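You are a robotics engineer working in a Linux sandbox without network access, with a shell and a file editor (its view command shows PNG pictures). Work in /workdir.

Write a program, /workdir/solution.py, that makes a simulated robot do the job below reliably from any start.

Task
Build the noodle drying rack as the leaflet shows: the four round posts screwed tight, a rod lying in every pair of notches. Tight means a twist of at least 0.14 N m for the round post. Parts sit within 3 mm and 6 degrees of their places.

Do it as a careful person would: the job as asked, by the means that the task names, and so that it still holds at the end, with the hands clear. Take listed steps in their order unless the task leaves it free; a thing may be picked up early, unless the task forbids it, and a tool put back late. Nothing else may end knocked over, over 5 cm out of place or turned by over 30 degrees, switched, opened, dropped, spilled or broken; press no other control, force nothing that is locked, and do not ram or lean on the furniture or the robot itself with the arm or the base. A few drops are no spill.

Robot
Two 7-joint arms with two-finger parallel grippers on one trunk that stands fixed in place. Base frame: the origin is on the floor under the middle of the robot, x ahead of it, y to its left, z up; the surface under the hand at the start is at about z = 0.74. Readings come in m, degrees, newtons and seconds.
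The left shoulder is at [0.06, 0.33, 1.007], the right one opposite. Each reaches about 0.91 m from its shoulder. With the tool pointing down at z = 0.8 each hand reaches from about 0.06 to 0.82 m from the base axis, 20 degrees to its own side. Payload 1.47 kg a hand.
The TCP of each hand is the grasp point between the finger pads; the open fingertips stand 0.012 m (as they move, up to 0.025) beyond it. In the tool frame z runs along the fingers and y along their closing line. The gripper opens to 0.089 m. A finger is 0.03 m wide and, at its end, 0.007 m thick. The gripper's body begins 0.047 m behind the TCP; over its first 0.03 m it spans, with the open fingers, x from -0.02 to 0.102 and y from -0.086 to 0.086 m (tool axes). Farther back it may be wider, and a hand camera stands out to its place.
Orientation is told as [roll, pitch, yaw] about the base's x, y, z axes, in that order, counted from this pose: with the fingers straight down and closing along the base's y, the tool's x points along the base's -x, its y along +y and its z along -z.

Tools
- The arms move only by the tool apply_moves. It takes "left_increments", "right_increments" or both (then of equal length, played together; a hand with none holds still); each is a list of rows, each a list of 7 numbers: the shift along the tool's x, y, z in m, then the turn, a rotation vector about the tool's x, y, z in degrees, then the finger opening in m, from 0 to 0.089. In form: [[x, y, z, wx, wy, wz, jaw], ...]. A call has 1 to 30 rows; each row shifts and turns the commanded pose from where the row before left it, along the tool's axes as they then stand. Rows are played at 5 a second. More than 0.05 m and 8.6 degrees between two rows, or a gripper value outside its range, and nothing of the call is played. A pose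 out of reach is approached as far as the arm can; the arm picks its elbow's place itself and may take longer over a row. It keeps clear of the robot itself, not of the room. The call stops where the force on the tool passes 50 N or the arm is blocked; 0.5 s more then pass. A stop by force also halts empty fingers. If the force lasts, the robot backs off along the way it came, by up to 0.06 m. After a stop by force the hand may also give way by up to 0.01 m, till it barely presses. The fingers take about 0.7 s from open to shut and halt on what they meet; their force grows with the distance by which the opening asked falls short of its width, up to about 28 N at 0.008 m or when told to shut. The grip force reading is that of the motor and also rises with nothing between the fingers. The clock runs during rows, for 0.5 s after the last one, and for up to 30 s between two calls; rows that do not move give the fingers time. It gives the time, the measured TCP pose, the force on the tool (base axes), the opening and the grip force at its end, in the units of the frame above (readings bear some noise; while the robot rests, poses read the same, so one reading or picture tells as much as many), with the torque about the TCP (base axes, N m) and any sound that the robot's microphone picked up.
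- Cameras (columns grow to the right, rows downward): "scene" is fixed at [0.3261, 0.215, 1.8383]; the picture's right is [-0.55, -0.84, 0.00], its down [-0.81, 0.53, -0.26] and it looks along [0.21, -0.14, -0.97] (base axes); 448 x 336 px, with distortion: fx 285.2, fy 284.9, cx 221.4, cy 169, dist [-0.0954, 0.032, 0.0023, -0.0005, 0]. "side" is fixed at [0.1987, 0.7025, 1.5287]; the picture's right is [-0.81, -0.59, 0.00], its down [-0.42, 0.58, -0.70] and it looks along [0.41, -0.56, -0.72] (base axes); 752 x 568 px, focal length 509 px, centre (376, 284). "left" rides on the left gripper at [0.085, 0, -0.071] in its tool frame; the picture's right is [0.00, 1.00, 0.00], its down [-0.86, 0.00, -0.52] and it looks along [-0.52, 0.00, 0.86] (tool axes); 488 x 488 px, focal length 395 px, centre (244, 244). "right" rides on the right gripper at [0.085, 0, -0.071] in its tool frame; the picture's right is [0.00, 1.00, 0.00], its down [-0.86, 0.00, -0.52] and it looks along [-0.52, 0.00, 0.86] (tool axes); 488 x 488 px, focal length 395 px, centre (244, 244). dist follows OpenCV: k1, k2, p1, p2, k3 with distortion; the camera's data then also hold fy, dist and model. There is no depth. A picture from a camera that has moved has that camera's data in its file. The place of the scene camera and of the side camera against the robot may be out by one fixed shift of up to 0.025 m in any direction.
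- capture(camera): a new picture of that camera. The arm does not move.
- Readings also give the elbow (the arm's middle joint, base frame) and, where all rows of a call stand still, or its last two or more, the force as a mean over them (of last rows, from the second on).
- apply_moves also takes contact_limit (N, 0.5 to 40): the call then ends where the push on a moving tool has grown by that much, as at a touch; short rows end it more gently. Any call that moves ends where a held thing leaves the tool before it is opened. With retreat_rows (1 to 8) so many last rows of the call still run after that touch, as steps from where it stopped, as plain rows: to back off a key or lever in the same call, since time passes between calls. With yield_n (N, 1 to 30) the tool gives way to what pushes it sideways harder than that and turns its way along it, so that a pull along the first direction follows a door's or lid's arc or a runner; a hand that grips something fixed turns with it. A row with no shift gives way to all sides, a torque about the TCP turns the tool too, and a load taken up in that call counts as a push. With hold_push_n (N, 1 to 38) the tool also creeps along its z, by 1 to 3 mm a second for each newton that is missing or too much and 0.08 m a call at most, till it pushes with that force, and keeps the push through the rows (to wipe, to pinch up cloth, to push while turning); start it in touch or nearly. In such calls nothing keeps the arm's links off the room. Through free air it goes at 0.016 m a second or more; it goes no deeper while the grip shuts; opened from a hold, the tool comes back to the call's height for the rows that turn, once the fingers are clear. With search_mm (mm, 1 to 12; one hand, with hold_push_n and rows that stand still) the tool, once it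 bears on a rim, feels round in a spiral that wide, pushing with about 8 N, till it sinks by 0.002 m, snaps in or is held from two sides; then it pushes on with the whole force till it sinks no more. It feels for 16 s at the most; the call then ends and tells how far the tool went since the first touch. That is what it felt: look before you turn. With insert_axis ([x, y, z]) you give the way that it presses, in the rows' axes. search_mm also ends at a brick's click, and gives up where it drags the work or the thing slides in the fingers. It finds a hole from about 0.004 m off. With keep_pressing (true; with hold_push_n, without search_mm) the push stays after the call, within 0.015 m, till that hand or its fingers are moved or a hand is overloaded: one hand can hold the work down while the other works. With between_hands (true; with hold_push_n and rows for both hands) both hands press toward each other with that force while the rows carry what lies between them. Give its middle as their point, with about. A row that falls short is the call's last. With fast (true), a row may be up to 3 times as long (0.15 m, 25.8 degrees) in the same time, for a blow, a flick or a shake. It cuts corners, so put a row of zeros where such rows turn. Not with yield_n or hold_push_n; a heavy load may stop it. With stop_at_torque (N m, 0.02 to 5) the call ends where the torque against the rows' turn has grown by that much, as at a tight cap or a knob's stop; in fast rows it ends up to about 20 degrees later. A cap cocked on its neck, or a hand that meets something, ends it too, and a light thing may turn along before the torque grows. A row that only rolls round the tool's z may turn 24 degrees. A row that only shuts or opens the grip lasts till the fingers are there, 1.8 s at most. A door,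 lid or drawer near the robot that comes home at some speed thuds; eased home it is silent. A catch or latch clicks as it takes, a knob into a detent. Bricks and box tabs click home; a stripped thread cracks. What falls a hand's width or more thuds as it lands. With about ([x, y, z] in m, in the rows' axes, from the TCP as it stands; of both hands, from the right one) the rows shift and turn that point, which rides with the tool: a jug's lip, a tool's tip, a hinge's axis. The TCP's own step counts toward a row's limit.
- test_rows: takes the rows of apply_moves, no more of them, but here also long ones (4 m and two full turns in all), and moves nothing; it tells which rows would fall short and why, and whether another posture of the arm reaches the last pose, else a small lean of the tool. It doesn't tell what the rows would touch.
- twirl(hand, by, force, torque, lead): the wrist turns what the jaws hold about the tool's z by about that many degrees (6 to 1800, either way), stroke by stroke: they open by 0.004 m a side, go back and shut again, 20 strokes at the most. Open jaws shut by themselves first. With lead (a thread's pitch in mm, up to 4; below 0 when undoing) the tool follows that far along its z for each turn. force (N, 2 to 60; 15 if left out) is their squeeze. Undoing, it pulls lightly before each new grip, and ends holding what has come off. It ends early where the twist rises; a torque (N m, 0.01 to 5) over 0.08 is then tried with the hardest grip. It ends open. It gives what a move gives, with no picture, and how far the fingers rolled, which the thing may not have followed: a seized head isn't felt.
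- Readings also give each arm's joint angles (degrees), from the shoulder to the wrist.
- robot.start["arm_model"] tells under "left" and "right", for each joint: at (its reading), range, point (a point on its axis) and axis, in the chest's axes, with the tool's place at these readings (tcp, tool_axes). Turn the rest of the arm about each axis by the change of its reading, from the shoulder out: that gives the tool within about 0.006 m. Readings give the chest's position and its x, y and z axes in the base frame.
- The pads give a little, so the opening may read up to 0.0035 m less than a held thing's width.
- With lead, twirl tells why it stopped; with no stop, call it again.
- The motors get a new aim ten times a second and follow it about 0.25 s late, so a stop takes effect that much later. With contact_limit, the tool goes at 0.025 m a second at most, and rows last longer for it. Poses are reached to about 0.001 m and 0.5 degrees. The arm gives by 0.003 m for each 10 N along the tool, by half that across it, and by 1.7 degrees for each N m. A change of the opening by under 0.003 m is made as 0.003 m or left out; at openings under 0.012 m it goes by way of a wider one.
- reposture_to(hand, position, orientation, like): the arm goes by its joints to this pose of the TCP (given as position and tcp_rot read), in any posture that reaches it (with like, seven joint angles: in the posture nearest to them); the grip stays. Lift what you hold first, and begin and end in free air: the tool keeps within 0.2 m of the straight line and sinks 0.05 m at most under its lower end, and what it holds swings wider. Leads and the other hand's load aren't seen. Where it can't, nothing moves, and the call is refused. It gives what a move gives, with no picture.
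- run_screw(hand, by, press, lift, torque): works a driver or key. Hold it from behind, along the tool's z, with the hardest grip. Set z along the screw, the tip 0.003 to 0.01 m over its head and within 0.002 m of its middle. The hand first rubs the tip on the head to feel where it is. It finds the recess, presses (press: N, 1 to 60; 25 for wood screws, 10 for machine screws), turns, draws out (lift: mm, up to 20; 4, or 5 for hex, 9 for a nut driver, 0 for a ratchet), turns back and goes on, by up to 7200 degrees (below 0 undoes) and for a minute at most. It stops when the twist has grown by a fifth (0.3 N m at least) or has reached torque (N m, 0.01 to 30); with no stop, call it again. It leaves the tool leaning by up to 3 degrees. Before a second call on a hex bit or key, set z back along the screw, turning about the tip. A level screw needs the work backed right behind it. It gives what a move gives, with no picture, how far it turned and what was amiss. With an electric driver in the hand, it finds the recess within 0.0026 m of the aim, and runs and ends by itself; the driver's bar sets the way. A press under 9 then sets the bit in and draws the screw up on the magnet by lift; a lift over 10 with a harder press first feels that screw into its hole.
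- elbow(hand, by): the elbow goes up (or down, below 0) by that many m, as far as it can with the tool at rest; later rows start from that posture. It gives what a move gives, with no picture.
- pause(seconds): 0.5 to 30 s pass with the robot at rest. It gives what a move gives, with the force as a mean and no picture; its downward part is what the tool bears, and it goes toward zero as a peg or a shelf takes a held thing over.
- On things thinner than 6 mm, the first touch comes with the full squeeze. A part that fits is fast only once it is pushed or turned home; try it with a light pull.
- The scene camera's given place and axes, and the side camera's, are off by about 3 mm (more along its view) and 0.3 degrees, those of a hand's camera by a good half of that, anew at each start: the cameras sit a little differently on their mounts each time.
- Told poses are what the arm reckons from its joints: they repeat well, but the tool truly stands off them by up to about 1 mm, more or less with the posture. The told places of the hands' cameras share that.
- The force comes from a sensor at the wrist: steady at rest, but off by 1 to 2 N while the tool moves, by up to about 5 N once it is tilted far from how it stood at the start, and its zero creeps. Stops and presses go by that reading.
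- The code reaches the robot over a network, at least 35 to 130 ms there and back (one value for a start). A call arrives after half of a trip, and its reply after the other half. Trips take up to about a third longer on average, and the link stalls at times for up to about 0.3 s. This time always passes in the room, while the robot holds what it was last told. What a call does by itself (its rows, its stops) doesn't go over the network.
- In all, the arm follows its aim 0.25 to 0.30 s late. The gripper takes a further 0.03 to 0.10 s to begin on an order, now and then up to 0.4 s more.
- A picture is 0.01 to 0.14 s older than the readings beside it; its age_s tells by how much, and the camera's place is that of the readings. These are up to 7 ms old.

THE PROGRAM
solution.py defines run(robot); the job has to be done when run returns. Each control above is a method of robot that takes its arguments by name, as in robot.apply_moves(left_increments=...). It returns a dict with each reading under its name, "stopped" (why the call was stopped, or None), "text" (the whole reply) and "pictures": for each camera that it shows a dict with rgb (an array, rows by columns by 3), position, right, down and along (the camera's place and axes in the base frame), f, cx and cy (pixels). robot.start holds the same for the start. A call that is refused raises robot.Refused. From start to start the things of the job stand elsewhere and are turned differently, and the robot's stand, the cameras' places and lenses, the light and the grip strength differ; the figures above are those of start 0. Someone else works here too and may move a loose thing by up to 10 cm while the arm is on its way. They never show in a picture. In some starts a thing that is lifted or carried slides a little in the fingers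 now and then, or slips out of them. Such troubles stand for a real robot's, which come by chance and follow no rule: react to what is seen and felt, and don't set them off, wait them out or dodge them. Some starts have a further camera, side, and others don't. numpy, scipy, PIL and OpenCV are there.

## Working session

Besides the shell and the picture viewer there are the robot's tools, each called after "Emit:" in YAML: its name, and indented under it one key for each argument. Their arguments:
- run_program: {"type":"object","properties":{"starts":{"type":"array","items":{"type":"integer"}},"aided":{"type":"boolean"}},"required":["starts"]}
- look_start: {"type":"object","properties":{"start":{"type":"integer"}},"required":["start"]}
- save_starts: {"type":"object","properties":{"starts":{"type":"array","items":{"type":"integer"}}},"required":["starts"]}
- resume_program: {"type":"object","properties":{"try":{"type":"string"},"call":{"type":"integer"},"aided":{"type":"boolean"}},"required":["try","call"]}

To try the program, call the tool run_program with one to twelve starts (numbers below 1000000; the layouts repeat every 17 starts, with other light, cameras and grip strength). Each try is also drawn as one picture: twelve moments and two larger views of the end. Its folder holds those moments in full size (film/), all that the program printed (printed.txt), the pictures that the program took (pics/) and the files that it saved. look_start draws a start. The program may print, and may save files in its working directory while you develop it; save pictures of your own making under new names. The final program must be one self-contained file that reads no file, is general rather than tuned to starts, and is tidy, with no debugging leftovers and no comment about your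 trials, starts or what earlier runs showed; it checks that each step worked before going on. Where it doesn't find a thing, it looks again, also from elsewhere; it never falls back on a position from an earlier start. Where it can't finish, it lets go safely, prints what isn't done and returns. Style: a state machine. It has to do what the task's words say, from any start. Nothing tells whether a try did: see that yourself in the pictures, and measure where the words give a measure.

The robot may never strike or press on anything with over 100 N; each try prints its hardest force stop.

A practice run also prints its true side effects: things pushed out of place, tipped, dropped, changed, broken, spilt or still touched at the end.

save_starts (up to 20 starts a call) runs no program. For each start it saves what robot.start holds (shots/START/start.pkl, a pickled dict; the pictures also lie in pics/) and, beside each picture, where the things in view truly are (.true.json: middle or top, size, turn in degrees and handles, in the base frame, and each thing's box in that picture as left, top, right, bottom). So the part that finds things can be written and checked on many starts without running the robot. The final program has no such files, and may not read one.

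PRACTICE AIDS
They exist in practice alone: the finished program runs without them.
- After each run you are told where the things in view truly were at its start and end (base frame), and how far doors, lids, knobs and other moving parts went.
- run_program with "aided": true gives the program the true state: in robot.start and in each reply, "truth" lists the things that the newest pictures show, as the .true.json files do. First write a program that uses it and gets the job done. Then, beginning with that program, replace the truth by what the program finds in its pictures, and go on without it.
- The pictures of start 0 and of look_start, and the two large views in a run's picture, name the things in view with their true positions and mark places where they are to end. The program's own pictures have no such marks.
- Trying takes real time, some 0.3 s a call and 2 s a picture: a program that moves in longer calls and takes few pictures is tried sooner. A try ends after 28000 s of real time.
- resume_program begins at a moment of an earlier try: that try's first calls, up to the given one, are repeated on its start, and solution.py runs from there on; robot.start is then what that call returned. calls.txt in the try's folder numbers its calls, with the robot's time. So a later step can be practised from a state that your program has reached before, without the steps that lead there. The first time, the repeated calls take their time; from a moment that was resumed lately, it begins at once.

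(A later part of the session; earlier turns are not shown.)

```bash
cd /workdir && sed -n 1,300p src/g_states.py
```

```text
# ---------------------------------------------------------------- the state machine

class State(enum.Enum):
    START = "raise the hands out of the way"
    SURVEY = "look over the table and find the parts"
    SHIFT_BASE = "slide the base to where its far places can be reached"
    CHOOSE = "take the next place in the leaflet's order and plan for it"
    APPROACH = "go over the part and look at it"
    NUDGE = "sweep the part away from a ledge"
    SHOVE = "push the part out of a narrow place"
    GRASP = "take the part"
    CARRY = "bring it over its place and look at both"
    SEAT = "lower it into its place by feel"
    PUT_DOWN = "lay it on a bare spot instead"
    ADJUST = "shift a seated part to the middle of its place"
    CHECK = "look whether it sits"
    TIGHTEN = "screw a round post down"
    INSPECT = "measure the rack after a step of the leaflet"
    RECOVER = "get clear after a move was stopped"
    FINISH = "take the hands away and report"
    DONE = "return"


SURVEY_POINTS = ((0.50, 0.46), (0.71, 0.46), (0.71, 0.26), (0.50, 0.26), (0.50, 0.06), (0.71, 0.06))
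SLIGHTLY_WOUND, BADLY_WOUND = 22.0, 65.0
SEATING_FORCE = 8.0     # newtons
FULL_TWIST, GOOD_TWIST, LEAST_TWIST = 0.2, 0.17, 0.14       # newton metres
TURNING_GRIP, MOST_TURNS, MOST_STROKES = 0.016, 7, 80
MAX_ATTEMPTS, MAX_SURVEYS, MAX_HALTS = 14, 20, 20


class Builder:
    """Each state is the method of its name, which does its work, checks it and returns the next state."""

    def __init__(self, robot):
        self.robot = robot
        self.arms = [Arm(robot, "right"), Arm(robot, "left")]       # the one at work comes first
        self.scene = Scene()
        self.slot, self.plan, self.purpose = None, None, None       # the purpose is the state that the plan leads to
        self.goal, self.sighting = None, None       # the held part's pose in its slot, and a close look's correction
        self.inspected = 1          # the last step of the leaflet that was seen to be right
        self.surveys, self.fruitless, self.halts, self.shifts = 0, 0, 0, 0

    def run(self):
        state = State.START
        while state is not State.DONE:
            try:
                state = getattr(self, state.name.lower())()
            except Exception as trouble:        # whatever went wrong, the hand has to get clear
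                print(f"stopped while trying to {state.value}: {trouble}")
                self.halts += 1
                if state is State.FINISH:
                    state = self.report()
                else:
                    state = State.RECOVER if self.halts < MAX_HALTS + 5 else State.FINISH

    # ------------------------------------------------------------ moves and looks that several states use

    @property
    def arm(self):
        return self.arms[0]

    def travel(self, goal):
        arm = self.arm
        if self.scene.ground:
            arm.follow(route(self.scene, arm, goal, 0.02 if arm.load else 0.035))
        else:
            arm.move(goal, step=0.035)

    def head_for(self, goal):
        """Travels as near as the arm gets to `goal`, or to a roomy place above it, and relaxes the arm there."""
        arm, scene = self.arm, self.scene
        arm.jaw = arm.jaw if arm.load else JAW_OPEN
        while scene.ground and goal[2, 3] < 1.2 and scene.clearance(arm, goal, JAW_OPEN, scene.obstacles(), arm.load) < 0.045:
            goal = arm.within_reach(shifted(goal, 0.02 * Z))
        with contextlib.suppress(OutOfReach):
            self.travel(goal)
            if SLIGHTLY_WOUND < arm.winding < BADLY_WOUND:
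                arm.unwind()

    def park(self):
        """Takes the hand aside and high up, where even a badly wound arm has room to relax."""
        arm = self.arm
        rotation = hand_rotation(180.0 + 20.0 * arm.side, (15.0, 0.0))
        for _ in range(2):
            self.head_for(pose(np.array([0.42, 0.5 * arm.side, 1.2]) - rotation @ CAMERA, rotation))
            if arm.winding < BADLY_WOUND or arm.pose[2, 3] < 1.1:
                break
            arm.unwind()

    def use(self, arm):
        if arm is not self.arm or arm.winding > BADLY_WOUND:
            self.park()
        if arm is not self.arm:
            self.arms.reverse()

    def snapshot_from(self, camera):
        self.head_for(self.arm.overhead(np.asarray(camera)))
        return self.arm.snapshot()

    def rack_views(self, offsets=((-1, -1), (-1, 1), (1, 1), (1, -1))):
        top = max(part.balls()[:, 2].max() for part in self.scene.rack())
        middle = self.scene.base.middle * (1, 1, 0) + max(top + 0.32, 1.15) * Z - 0.03 * X
        return [self.arm.view(self.snapshot_from(middle + 0.064 * np.array([x, y, 0]))) for x, y in offsets]

    def calibrate(self, snapshots):
        """Finds how the camera sits on the hand, from views of the base with the hand turned three ways."""
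        arm, base = self.arm, self.scene.base
        outward = arm.bearing(base.middle)
        spot = arm.shoulder + min(length((base.middle - arm.shoulder)[:2]), 0.64) * toward(outward)
        arm.move(pose([*spot[:2], 1.05], hand_rotation(180.0 + outward)), step=0.035)
        views = []
        for spin in (-120.0, 0.0, 120.0):
            arm.move(pose([*spot[:2], 0.96], hand_rotation(180.0 + outward + spin)), step=0.035)
            views.append(arm.view())
        arm.rise(0.1)
        views += [arm.view(snapshot) for snapshot in snapshots]
        found = fit([base], views, [], base.pose, [0.003, 0.003, 0, 0, 0, 1.0], mount_spread=[0.0015, 0.0015, 0.004, 0.2, 0.2, 0.2])
        if found.score > FAIR_FIT:
            arm.mount, base.pose = arm.mount @ found.mount, found.motion @ base.pose

    def let_go(self, shape):
        """Opens the fingers and draws them back."""
        arm = self.arm
        arm.jaw, arm.load = HANDLING[shape].opening, None
        tool = released(arm.aim, shape)
        arm.play([tool] * 3)
        arm.move(arm.within_reach(tool @ pose(-0.03 * Z)), step=0.008)
        arm.rise(HOVER - 0.025)

    def lose_sight_of(self, part):
        print(f"a {part.shape.name} is not where it was seen")
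        self.scene.forget(part)
        self.scene.mirages.append(part)
        return State.SURVEY

    # ------------------------------------------------------------ the states

    def start(self):
        for _ in range(2):
            self.arms.reverse()
            self.arm.jaw = JAW_OPEN
            self.arm.rise(max(1.08 - self.arm.pose[2, 3], 0.0))
            self.park()
        return State.SURVEY

    def survey(self):
        scene, first = self.scene, self.scene.ground is None
        if self.surveys == MAX_SURVEYS:
            return State.FINISH
        elsewhere = 0.05 * toward(137.0 * self.surveys) * (self.surveys > 0)
        self.surveys += 1
        snapshots = {}
        for arm in list(self.arms):
            self.use(arm)
            snapshots[arm] = [self.snapshot_from(elsewhere + (x, y * arm.side, 1.19)) for x, y in SURVEY_POINTS]

        def views():
            return [arm.view(snapshot) for arm in self.arms for snapshot in snapshots[arm]]

        if first:
            for arm in self.arms:
                arm.balance = white_balance([picture for picture, _ in snapshots[arm]])
            if not scene.find_base(views()):
                return State.SURVEY
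            for arm in list(self.arms):
                self.use(arm)
                self.calibrate(snapshots[arm])
            scene.take_stock(views())
            scene.ground = Ground(views(), scene.base, scene.loose)
            scene.note_holders()
        else:
            if not scene.refit_rack(views(), 0.004, 1.5) and not scene.find_base(views()):
                return State.SURVEY
            close_views = self.rack_views()
            scene.refit_rack(close_views)
            scene.review(close_views)
            scene.take_stock(views() + close_views)
        missing = {shape.name: scene.missing(shape) for shape in STOCK if scene.missing(shape) > 0}
        self.fruitless = self.fruitless + 1 if missing else 0
        if missing:
            print(f"not found: {missing}")
        return State.SURVEY if 0 < self.fruitless < 3 else State.SHIFT_BASE

    def shift_base(self):
        scene = self.scene
        if self.shifts == 4 or len(scene.rack()) > 1:
            return State.CHOOSE
        for push in itertools.islice(pushes(scene, list(self.arms)), 12):
            self.use(push.arm)
            if self.arm.can_follow([shifted(push.tools[0], LIFT * Z), *push.tools]):
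                break
        else:
            return State.CHOOSE
        self.shifts += 1
        arm = self.arm
        arm.jaw = PUSH_OPENING
        self.travel(arm.within_reach(shifted(push.tools[0], HOVER * Z)))
        if scene.refit_rack([arm.view()]):
            arm.move(shifted(push.tools[0], LIFT * Z))
            if not arm.feel_through(push.tools[0]):
                arm.play(arm.path(push.tools[1:], 0.005, 2.0), contact_limit=30)
                scene.move_rack(arm.pose @ inverse(push.tools[1]))
                arm.move(arm.within_reach(arm.pose @ inverse(push.tools[1]) @ push.tools[0]), step=0.005)
            arm.rise(HOVER)
        views = self.rack_views()
        return State.SHIFT_BASE if scene.find_base(views) and scene.refit_rack(views) else State.SURVEY

    def choose(self):
        scene = self.scene
        unfinished = [slot for slot in scene.slots if not slot.done]
        step = min((slot.step for slot in unfinished), default=scene.slots[-1].step + 1)
        self.inspected = min(self.inspected, step - 1)
        if self.inspected < step - 1:
            return State.INSPECT
        if not unfinished:
            return State.FINISH
        slot = self.slot = max((slot for slot in unfinished if slot.step == step), key=lambda slot: (
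            bool(slot.part or scene.occupants(slot)),
            length(scene.target(slot)[:3, 3] - scene.supplier(self.arms, slot.shape).shoulder)))
        if slot.correction is not None:
            slot.corrections += 1
        elif slot.attempts >= MAX_ATTEMPTS:
            return State.FINISH
        else:
            slot.attempts += 1
            if slot.part:
                return State.TIGHTEN
        for self.purpose, options in self.ways_to_fill(slot):
            for self.plan in itertools.islice(options, 25):
                pick, place = np.array([self.plan.part.pose, self.plan.goal]) @ inverse(self.plan.grip)
                self.use(self.plan.arm)
                if self.arm.can_follow([poised(pick), pick, shifted(place, LIFT * Z), place]):
                    return State.APPROACH
        print(f"{slot}: no way to get a part there")
        if slot.part:
            slot.correction, slot.corrections = None, MAX_CORRECTIONS
            return State.CHOOSE
        slot.attempts += 2
        scene.loose = [part for part in scene.loose if part.shape is not slot.shape]        # they are looked for afresh
        return State.SURVEY

    def ways_to_fill(self, slot):
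        """Groups of plans, each with its purpose; what lies in the slot or astray is moved first."""
        scene, arms, occupants = self.scene, list(self.arms), self.scene.occupants(slot)
        if slot.part:
            yield State.ADJUST, plans(scene, arms, [slot.part], shifted(slot.part.pose, slot.correction)[None], lifting=False)
            return
        goals = scene.target(slot) @ HANDLING[slot.shape].symmetries
        stock = [part for part in scene.loose if part.shape is slot.shape]
        strays = [part for part in stock if scene.is_astray(part)]
        if slot.attempts == 1:      # before the rack grows in the way
            yield State.NUDGE, nudges(scene, arms, stock)
        for parts in [occupants] if occupants else [strays, stock] if 0 < len(strays) < len(stock) else [stock]:
            if len(occupants) <= 1:
                yield State.CARRY, plans(scene, arms, [part for part in parts if part in stock], goals)
            for part in parts:
                yield State.PUT_DOWN, detours(scene, arms, part, None if occupants else goals)
            yield State.NUDGE, nudges(scene, arms, parts)
            for blocker, part in blockers(scene, arms, parts)[:6]:
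                if blocker not in scene.loose:
                    scene.shut_in = part
                yield State.PUT_DOWN, detours(scene, arms, blocker, clear_of=part)
            yield State.SHOVE, shoves(scene, arms, parts)

    def approach(self):
        arm, scene, part = self.arm, self.scene, self.plan.part
        if part.shape is ROD:       # its ends, and the second rail, are out of sight from close by
            if not scene.refit_rack(self.rack_views([(0, 0)])):
                return State.SURVEY
            where = scene.measure(part, [arm.view(self.snapshot_from(part.middle + 0.33 * Z - 0.02 * X))], 0.003, 0.7)
            if where is None:
                return self.lose_sight_of(part)
            part.pose = where
        arm.jaw = self.plan.opening
        self.travel(arm.within_reach(poised(part.pose @ inverse(self.plan.grip), HOVER)))
        if not self.follow_with_eye(part, 0.003):
            return self.lose_sight_of(part)
        return self.purpose if self.purpose in (State.NUDGE, State.SHOVE) else State.GRASP

    def follow_with_eye(self, part, shift):
        """Corrects the part's pose by a close look; tells whether it is there, or may be there behind others."""
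        view = self.arm.view()
        if len(view.outline([part], self.scene.others(part))[0]) < 30:
            return True
        where = self.scene.measure(part, [view], shift, 2.5)
        if where is not None:
            lengthwise = (where[:3, 3] - part.pose[:3, 3]) @ where[:3, 2] if part.shape is ROD else 0.0
            part.pose = shifted(where, -lengthwise * where[:3, 2])
        return where is not None

    def straddle(self):
        """Lowers the fingers to their planned place at the part."""
        arm, pick = self.arm, self.plan.part.pose @ inverse(self.plan.grip)
        if arm.feel_through(arm.within_reach(poised(pick, HOVER - 0.015)), poised(pick), pick):
            if arm.pose[2, 3] - pick[2, 3] > 0.004:
                raise Halted("the fingers met something on the way down")
            arm.rise(0.0015)
```

```bash
cd /workdir && sed -n 301,600p src/g_states.py; cat src/d_arm.py
```

```text
    def nudge(self):
        arm, part = self.arm, self.plan.part
        across = unit(np.cross(Z, part.pose[:3, 2]))
        way = across * ((self.plan.goal - part.pose)[:3, 3] @ across)
        play = unit(way) * (self.plan.opening - HANDLING[part.shape].width) / 2
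        self.straddle()
        if arm.feel_through(shifted(arm.aim, -0.008 * Z), force=TOUCH - 1.0, step=0.0007):
            arm.rise(0.001)
        start = arm.pose
        arm.feel_through(shifted(arm.aim, way + play), step=0.002)
        arm.move(shifted(arm.aim, -play), step=0.002)
        part.pose = shifted(part.pose, (arm.pose - start)[:3, 3] * (1, 1, 0))
        arm.rise(HOVER)
        return State.CHOOSE if self.follow_with_eye(part, 0.004) else self.lose_sight_of(part)

    def shove(self):
        arm, plan = self.arm, self.plan
        self.straddle()
        arm.feel_through(plan.goal @ inverse(plan.grip), force=SEATING_FORCE)
        arm.rise(HOVER)
        self.scene.forget(plan.part)
        return State.SURVEY

    def grasp(self):
        arm, part, grip = self.arm, self.plan.part, self.plan.grip
        self.straddle()
        if not self.follow_with_eye(part, 0.0015):
            arm.rise(HOVER)
            return self.lose_sight_of(part)
        aside = (part.pose @ inverse(grip) - arm.pose)[:3, 3] @ arm.pose[:3, 1]
        if abs(aside) > 0.001:
            arm.move(arm.aim @ pose(aside * Y))
        arm.set_jaw(0.0)
        if not self.grips(part):
            self.scene.mirages.append(part)
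            arm.set_jaw(self.plan.opening)
            raise Halted("the fingers did not close on the part")
        if self.purpose is not State.ADJUST:
            self.scene.forget(part)
            arm.load = Part(part.shape, inverse(arm.pose) @ part.pose)
            arm.rise(LIFT)
            self.confirm_hold()
        return self.purpose

    def grips(self, part):
        return abs(self.arm.read("width") - HANDLING[part.shape].width) < 0.0045

    def confirm_hold(self):
        if not self.grips(self.arm.load):
            raise Halted("the fingers lost their hold")

    def adjust(self):
        arm, slot = self.arm, self.slot
        start, lifted = arm.pose, shifted(arm.aim, 0.0015 * (slot.shape is ROD) * Z)
        arm.feel_through(lifted, shifted(lifted, slot.correction), force=TOUCH + 2.0, step=0.002)
        slot.part.pose, slot.correction = shifted(slot.part.pose, (arm.pose - start)[:3, 3] * (1, 1, 0)), None
        self.let_go(slot.shape)
        return State.CHECK

    def carry(self):
        arm, scene, slot = self.arm, self.scene, self.slot
        goals = scene.target(slot) @ HANDLING[slot.shape].symmetries
        self.goal = goals[nearest(goals, self.plan.goal)]
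        self.use(arm)
        self.travel(lookout(scene, arm, slot, self.goal @ inverse(arm.load.pose), slot.attempts % 2 == 0))
        view = arm.view()
        self.sighting = scene.sight_rack([view], self.goal[:3, 3], spin=0.5, within=0.12 if slot.shape in STANDING else 0.2)
        if self.sighting is None:
            print("the rack is not where it was")
            views = self.rack_views()
            return self.try_again() if scene.find_base(views) and scene.refit_rack(views) else self.set_aside()
        if slot.shape is ROD:       # a rod that has tipped in the fingers is levelled by the rails
            lengthwise = (self.sighting @ self.goal - self.goal)[:3, 3] @ self.goal[:3, 2]
            self.sighting = shifted(self.sighting, -lengthwise * self.goal[:3, 2])
        elif self.load_has_slid(view) and not self.can_set_down(self.goal):
            return self.set_aside()
        return State.SEAT

    def load_has_slid(self, view):
        """Measures how the part sits in the fingers; tells whether it has slid or tipped there."""
        arm = self.arm
        view.in_hand = view.in_hand[:1]
        held, grip = Part(arm.load.shape, arm.pose @ arm.load.pose), arm.pose @ pose((finger_tip(0.0) - PAD) * Z)
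        best = firm = fit([held], [view], [], grip, [0.001, 0.0007, 0.001, 0.5, 1.0, 0.5])
        for tip, play, margin in ((0, 1.0, 0.03), (0, 4.0, 0.08), *((tip, 4.0, 0.1) for tip in (9, -9, 18, -18, 27, -27))):
            guess = shifted(turned(np.eye(4), grip[:3, 3], grip[:3, 1], tip), -0.004 * Z)
            found = fit([Part(held.shape, guess @ held.pose)], [view], [], grip, [0.004, 0.0007, 0.004, 0.5, play, 0.5])
            sunk = (found.motion @ guess @ grip - grip)[2, 3] < 0.0005
            if sunk and found.score > max(best.score + 0.01, firm.score + margin):
                best = found._replace(motion=found.motion @ guess)
            if play > 1.0 and best.score > 0.6:
                break
        if best.score > FAIR_FIT:
            arm.load.pose = inverse(arm.pose) @ best.motion @ held.pose
        return best is not firm

    def can_set_down(self, goal):
        """Whether the hand can bring its load to the pose `goal` and open there."""
        arm, scene, shape = self.arm, self.scene, self.arm.load.shape
        tool = goal @ inverse(arm.load.pose)
        return (np.isfinite(strain(arm, tool))
                and access(scene, arm, released(tool, shape), HANDLING[shape].opening, scene.obstacles()) > TIGHT)

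    def seat(self):
        arm, slot = self.arm, self.slot
        rest = THREAD if slot.shape is ROUND_POST else 0.0
        goal = shifted(self.sighting @ self.goal, rest * Z)
        place, depth = goal @ inverse(arm.load.pose), slot.entry - rest
        allowed = depth + 0.013 if slot.shape is ROD else min(depth / 2, 0.006)     # a rod may hang low in the fingers

        def gap():
            return (arm.pose @ arm.load.pose - goal)[2, 3]

        top = max((arm.aim - place)[2, 3], depth + 0.02)
        way = [arm.within_reach(shifted(place, height * Z)) for height in (top, *np.linspace(top, depth + 0.006, 4))]
        if not arm.feel_through(*way, force=SEATING_FORCE, step=0.005):
            arm.feel_through(shifted(place, -0.006 * Z), force=SEATING_FORCE, step=0.002)
        if self.grips(slot) and allowed < gap() < depth + 0.004:
            arm.play([arm.aim] * 5, hold_push_n=SEATING_FORCE, search_mm=4, insert_axis=(-arm.pose[2, :3]).tolist())
        self.confirm_hold()
        if gap() > allowed:
            print(f"{slot}: it does not go in")
            arm.rise(LIFT)
            return self.try_again()
        slot.fill(Part(slot.shape, shifted(self.goal, rest * Z)))
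        self.let_go(slot.shape)
        return State.CHECK

    def try_again(self):
        self.slot.attempts += 1
        if self.purpose is State.PUT_DOWN or self.slot.attempts % 4 == 0 or self.halts >= MAX_HALTS:
            return self.set_aside()
        return State.CARRY

    def set_aside(self):
        """Plans to put the held part on a bare spot, a new one after each halt, or else back where it was."""
        arm = self.arm
        held, goal = Part(arm.load.shape, arm.pose @ arm.load.pose), self.plan.part.pose
        places = filter(self.can_set_down, resting_places(self.scene, held, self.plan.goal[:3, :3], held.middle))
        for place in itertools.islice(places, 3 * self.halts, 3 * self.halts + 60, 4):
            tool = place @ inverse(arm.load.pose)
            if arm.can_follow([shifted(tool, LIFT * Z), tool]):
                goal = place
                break
        self.plan, self.purpose = self.plan._replace(goal=goal), State.PUT_DOWN
        return State.PUT_DOWN

    def put_down(self):
        arm = self.arm
        tool = self.plan.goal @ inverse(arm.load.pose)
        self.travel(arm.within_reach(shifted(tool, LIFT * Z)))
        if not arm.feel_through(shifted(tool, 0.006 * Z)):
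            arm.feel_through(shifted(tool, -0.003 * Z), force=TOUCH - 1.0, step=0.001)
        part = Part(arm.load.shape, come_to_rest(arm.load.shape, arm.pose @ arm.load.pose))
        self.scene.loose.append(part)
        self.let_go(part.shape)
        views = [arm.view(self.snapshot_from(part.middle * (1, 1, 0) + (-0.03, aside, 1.19))) for aside in (-0.08, 0.08)]
        return State.CHOOSE if self.scene.locate(part, views, 0.004, 1.5) else self.lose_sight_of(part)

    def check(self):
        slot = self.slot
        where = self.scene.measure(slot.part, [self.arm.view()], 0.002, 1.0)
        if where is None or self.scene.misplacement(slot, Part(slot.shape, where)) > TOLERANCE[slot.shape] + 0.002:
            return State.INSPECT
        return State.CHOOSE

    def tighten(self):
        scene, slot = self.scene, self.slot
        ways = {arm: strokes(scene, arm, slot.part) for arm in self.arms}
        self.use(max(ways, key=lambda arm: len(ways[arm]) * (1 + (arm is self.arm))))
        arm, stroke, opening = self.arm, ways[self.arm], HANDLING[ROUND_POST].opening
        if not stroke:
            return State.SURVEY
        arm.jaw = opening
        self.travel(arm.within_reach(shifted(stroke[len(stroke) // 2], HOVER * Z)))
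        where = scene.measure(slot.part, [arm.view()], 0.002, 0.0)
        if where is None:
            return State.SURVEY
        axis = Part(ROUND_POST, where).middle
        aside = (axis - slot.part.middle) * (1, 1, 0)
        stroke = [shifted(tool, aside - (THREAD / 2 + PITCH * STROKE_STEP * k / 360) * Z) for k, tool in enumerate(stroke)]
        if arm.feel_through(*[arm.within_reach(shifted(stroke[len(stroke) // 2], height * Z)) for height in (0.05, 0.03, 0.0)]):
            raise Halted("the fingers met something on the way down")
        turns, wanted = 0.0, GOOD_TWIST
        for _ in range(MOST_STROKES):
            arm.follow(stroke[nearest(stroke, arm.pose)::-1])
            arm.set_jaw(TURNING_GRIP)
            stopped = arm.play(stroke[1:], stop_at_torque=0.14)
            gripping = arm.twist(axis)
            arm.set_jaw(opening)
            turns += STROKE_STEP * nearest(stroke, arm.pose) / 360
            if gripping - arm.twist(axis) > 0.06 or turns > THREAD / PITCH + (-0.4 if stopped else 0.8):
                slot.tight = self.final_twist(stroke, axis) > wanted
                wanted = max(wanted - 0.01, LEAST_TWIST)
            if slot.tight or turns > MOST_TURNS:
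                break
        if slot.tight:
            slot.part.pose = shifted(slot.part.pose, (scene.target(slot) - slot.part.pose)[2, 3] * Z)
        else:
            print(f"{slot}: it does not get tight")
            slot.attempts += 2
        self.let_go(ROUND_POST)
        return State.CHECK if slot.tight else State.INSPECT

    def final_twist(self, stroke, axis):
        """Turns the post on in small steps, with the hardest grip; returns the largest twist that it took."""
        arm = self.arm
        reached = nearest(stroke, arm.pose)
        first = max(min(reached, len(stroke) - 7), 0)

        def twist_at(angle):
            tool = turned(stroke[first], axis, Z, -angle)
            arm.play(arm.path([tool], 0.01, 7.5) + [tool] * 3)
            return arm.twist(axis)

        arm.follow(stroke[first:reached + 1][::-1])
        unloaded, twists = twist_at(0), {}
        arm.set_jaw(0.0)
        for angle in range(3, min(48, STROKE_STEP * (len(stroke) - first - 1)) + 1, 3):
            twists[angle] = twist_at(angle)
            if twists[angle] - unloaded > FULL_TWIST:
                break
        arm.set_jaw(HANDLING[ROUND_POST].opening)
        peak = max(twists, key=twists.get)
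        return twists[peak] - twist_at(peak)        # the sensor's zero changes with the posture

    def inspect(self):
        scene, count = self.scene, len(self.scene.others())
        views = self.rack_views()
        if not scene.refit_rack(views):
            return State.SURVEY
        scene.review(views)
        self.inspected = min((slot.step - 1 for slot in scene.slots if not slot.done), default=scene.slots[-1].step)
        return State.CHOOSE if len(scene.others()) == count else State.SURVEY

    def recover(self):
        arm = self.arm
        arm.play([arm.aim] * 2)
        if arm.load and arm.read("width") < HANDLING[arm.load.shape].width - 0.0045:
            print(f"a {arm.load.shape.name} slipped out of the fingers")
            arm.load = None
        else:
            self.scene.snags.append(arm.pose)
        if not arm.load and arm.jaw < 0.02:
            arm.set_jaw(arm.read("width") + 0.015)
        arm.rise(0.03 if arm.load else HOVER)
        if not arm.load:
            return State.SURVEY if self.halts < MAX_HALTS else State.FINISH
        self.use(arm)
        return self.try_again()

    def finish(self):
        arm = self.arm
        if arm.load:        # it is lowered until it rests on something
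            with contextlib.suppress(OutOfReach):
                arm.feel_through(shifted(arm.aim, (TABLE - arm.aim[2, 3]) * Z))
            self.let_go(arm.load.shape)
        self.park()
        return self.report()

    def report(self):
        faults = []
        for slot in self.scene.slots:
            if not slot.part:
                faults.append(f"{slot} is missing")
            elif self.scene.misplacement(slot, slot.part) > 0.003:
                faults.append(f"{slot} is out of its place")
            elif slot.shape is ROUND_POST and not slot.tight:
                faults.append(f"{slot} is not tight")
        print("\n".join(f"not done: {fault}" for fault in faults) or "the rack is built")
        return State.DONE


def run(robot):
    Builder(robot).run()

# ---------------------------------------------------------------- the arms

SHOULDERS = {"left": np.array([0.06, 0.33, 1.007]), "right": np.array([0.06, -0.33, 1.007])}
CAMERA = np.array([0.085, 0.0, -0.071])
JAW_OPEN = 0.089
MAX_ROWS = 30
TOUCH = 4.0             # newtons
MAX_STRETCH = 0.638
MAX_WRIST_TURN = 125.0
WRIST, FOREARM_RADIUS = 0.247, 0.08        # the wrist lies this far behind the tool point


class Halted(Exception):
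    """A move that should have gone through free air did not get there."""


class OutOfReach(Halted):
    """The arm's joints did not let it get there."""


class Arm:
    """One arm with its camera: moves along straight lines and keeps its latest readings."""

    def __init__(self, robot, name):
        self.robot, self.name = robot, name
        self.reading = robot.start
        self.jaw = min(self.read("width"), JAW_OPEN)
        self.side = 1 if name == "left" else -1
        self.shoulder = SHOULDERS[name]
        self.mount, self.balance = np.eye(4), np.ones(3)
        self.load = None        # the part in the fingers, with its pose in the tool frame
        self.aim = self.pose    # the commanded pose, from which the rows count

    def read(self, key):
        return self.reading[f"{self.name}_{key}"]

    @property
    def pose(self):
        attitude = Rotation.from_euler("xyz", self.read("tcp_rot"), degrees=True).as_matrix()
        return pose(self.read("position"), attitude @ FINGERS_DOWN)

    def twist(self, centre):
        """The torque on the tool about the vertical through `centre`, as the sensor reads it."""
        return self.read("ft_torque")[2] + np.cross(self.pose[:3, 3] - centre, self.read("ft_force"))[2]

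    def bearing(self, point):
        return heading(np.asarray(point) - self.shoulder)

    @staticmethod
    def wrist(tool):
        return tool[..., :3, 3] - WRIST * tool[..., :3, 2]

    def stretch(self, tool):
        """Distance from the shoulder to the wrist's joint when the tool stands at `tool`."""
        reach = self.wrist(tool) - self.shoulder
        ahead = np.sum(reach * tool[..., :3, 2], -1)
        return np.hypot(ahead, length(reach - ahead[..., None] * tool[..., :3, 2]) - 0.076)

    def wrist_turn(self, tool):
        """Roughly how far the last joint is from the middle of its range."""
        return wrapped(yaw_of(tool) - self.bearing(self.wrist(tool)) - 180.0)

    def forearm_gap(self, tool, balls):
        """The smallest gap between the forearm, with the elbow on the low side, and any of the balls."""
        wrist = self.wrist(tool)
        back = self.shoulder + 0.6 * (MAX_STRETCH - self.stretch(tool)) * Z - wrist
        share = np.clip((balls[:, :3] - wrist) @ back / (back @ back), 0.0, 1.0)
        return np.min(length(wrist + share[:, None] * back - balls[:, :3]) - balls[:, 3], initial=1.0) - FOREARM_RADIUS

    def relaxed_joints(self):
        """Roughly the joint angles that give the present pose with the elbow straight up."""
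        joints = np.array(self.read("joint angles"))
        joints[::2] = self.side * np.array([-self.bearing(self.wrist(self.pose)), 0.0, 0.0, self.wrist_turn(self.pose)])
        return joints

    @property
    def winding(self):
        """How far the shoulder's joints have drifted from the relaxed posture."""
        return np.abs(self.relaxed_joints() - self.read("joint angles"))[:3].max()

    def unwind(self):
        with contextlib.suppress(self.robot.Refused):
            self.reading = self.robot.reposture_to(hand=self.name, position=self.read("position"),
                                                   orientation=self.read("tcp_rot"), like=self.relaxed_joints().tolist())
            self.aim = self.pose

    def effort(self, tool):
        """How awkward a tool pose is; infinite where the arm cannot take it."""
        stretch, wrist, lean = self.stretch(tool), np.abs(self.wrist_turn(tool)), length(lean_of(tool))
        cost = (np.maximum(stretch - 0.59, 0.0) / 0.03) ** 2 + (wrist / 90.0) ** 2 + (lean / 22.0) ** 2 + lean / 40.0
        return np.where((stretch < MAX_STRETCH) & (wrist < MAX_WRIST_TURN) & (lean < 62.0), cost, np.inf)

    def within_reach(self, tool):
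        """The pose, drawn toward the shoulder as far as it takes to reach it."""
        for _ in range(60):
            if self.stretch(tool) < MAX_STRETCH:
                break
            tool = shifted(tool, -0.004 * toward(self.bearing(tool[:3, 3])))
        return tool

    def overhead(self, camera):
        """The tool pose that puts the camera at this point, looking nearly straight down."""
        outward = self.bearing(camera) / 2
        rotation = hand_rotation(180.0 + outward, 28.0 * toward(outward))
        return self.within_reach(pose(camera - rotation @ CAMERA, rotation))

    def path(self, goals, step, sweep):
        """Poses from here through `goals`; the hand turns the way its last joint allows."""
        poses, start = [], self.aim
        wound = self.side * self.read("joint angles")[6]
        wound += wrapped(self.wrist_turn(start) - wound)
        for goal in goals:
            yaw, lean, shift = yaw_of(start), lean_of(start), goal[:3, 3] - start[:3, 3]
            spin, swing = wrapped(yaw_of(goal) - yaw), lean_of(goal) - lean
            if abs(spin) > 10.0 or length(shift) > 0.1:
                spin += 360.0 * round((self.wrist_turn(goal) - wound - spin) / 360.0)
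            count = int(np.ceil(max(length(shift) / step, (abs(spin) + length(swing)) / sweep, 1.0)))
            poses += [pose(start[:3, 3] + share * shift, hand_rotation(yaw + share * spin, lean + share * swing))
                      for share in np.arange(1, count + 1) / count]
            start, wound = goal, wound + spin + wrapped(self.wrist_turn(goal) - wound - spin)
        return poses

    def rows(self, poses):
        """Increments through `poses`, rounded as the robot rounds them, and the pose that they lead to."""
        rows, aim = [], self.aim
        for goal in poses:
            change = inverse(aim) @ goal
            shift, spin = np.round(change[:3, 3], 4), np.round(rotation_vector(change[:3, :3]), 1)
            rows.append([*shift.tolist(), *spin.tolist(), round(float(self.jaw), 4)])
            aim = aim @ pose(shift, turn(spin))
        return rows, aim

    def can_follow(self, goals):
        rows, _ = self.rows(self.path(goals, 0.5, 60.0))
        reply = self.robot.test_rows(**{f"{self.name}_increments": rows[:MAX_ROWS]})
        return f"{self.name} hand would fall short" not in reply

    def play(self, poses, **options):
        """Goes through `poses`, a row each; returns why it was stopped, or None."""
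        for batch in np.array_split(poses, int(np.ceil(len(poses) / MAX_ROWS))):
            rows, aim = self.rows(batch)
            self.reading = self.robot.apply_moves(**{f"{self.name}_increments": rows}, **options)
            error = inverse(aim) @ self.pose
            on_course = length(error[:3, 3]) < 0.003
            cut_short = self.reading["stopped"] or f"{self.name} hand out of reach" in self.reading["text"]
            if cut_short or "hold_push_n" in options or not (on_course or options):
                trust = 1.0
            else:       # the readings scatter about the commanded pose, so they only slowly correct it
                trust = on_course * min(0.25 + 2.0 * length((aim - self.aim)[:3, 3]), 0.8)
            self.aim = aim @ pose(trust * error[:3, 3], turn(rotation_vector(error[:3, :3]), trust))
            if self.reading["stopped"]:
                return self.reading["stopped"]
            if cut_short and (self.distance_to(poses[-1]) > 0.004 or length(rotation_vector(error[:3, :3])) > 3.0):
                raise OutOfReach("the arm fell short")
        return None

    def distance_to(self, tool):
        return length((tool - self.pose)[:3, 3])

    def follow(self, poses):
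        """Goes through `poses` in free air."""
        stopped = self.play(poses)
        if not stopped and 0.004 < self.distance_to(poses[-1]) < 0.03:
            stopped = self.play(self.path(poses[-1:], 0.015, 5.0))
        if stopped or self.distance_to(poses[-1]) > 0.008:
            raise Halted(stopped or "the arm lags behind")

    def move(self, *goals, step=0.02):
        self.follow(self.path(goals, step, 7.5))

    def rise(self, by):
        with contextlib.suppress(OutOfReach):
            self.follow([self.within_reach(tool) for tool in self.path([shifted(self.aim, by * Z)], 0.012, 7.5)])

    def feel_through(self, *goals, force=TOUCH, step=0.004):
        """Goes slowly through `goals` or up to the first touch; tells whether it was stopped."""
        return bool(self.play(self.path(goals, step, 2.0), contact_limit=force))

    def set_jaw(self, opening):
        self.jaw = opening
        self.play([self.aim])

    def snapshot(self):
        """A picture, and the things at the hand that stand in its way."""
        in_hand = [fingers(self.pose, self.read("width"))]
        if self.load:
            in_hand.append(Part(self.load.shape, self.pose @ self.load.pose))
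        return self.robot.capture(camera=self.name)["pictures"][self.name], in_hand

    def view(self, snapshot=None):
        return View(*(snapshot or self.snapshot()), self.name, self.mount, self.balance)
```

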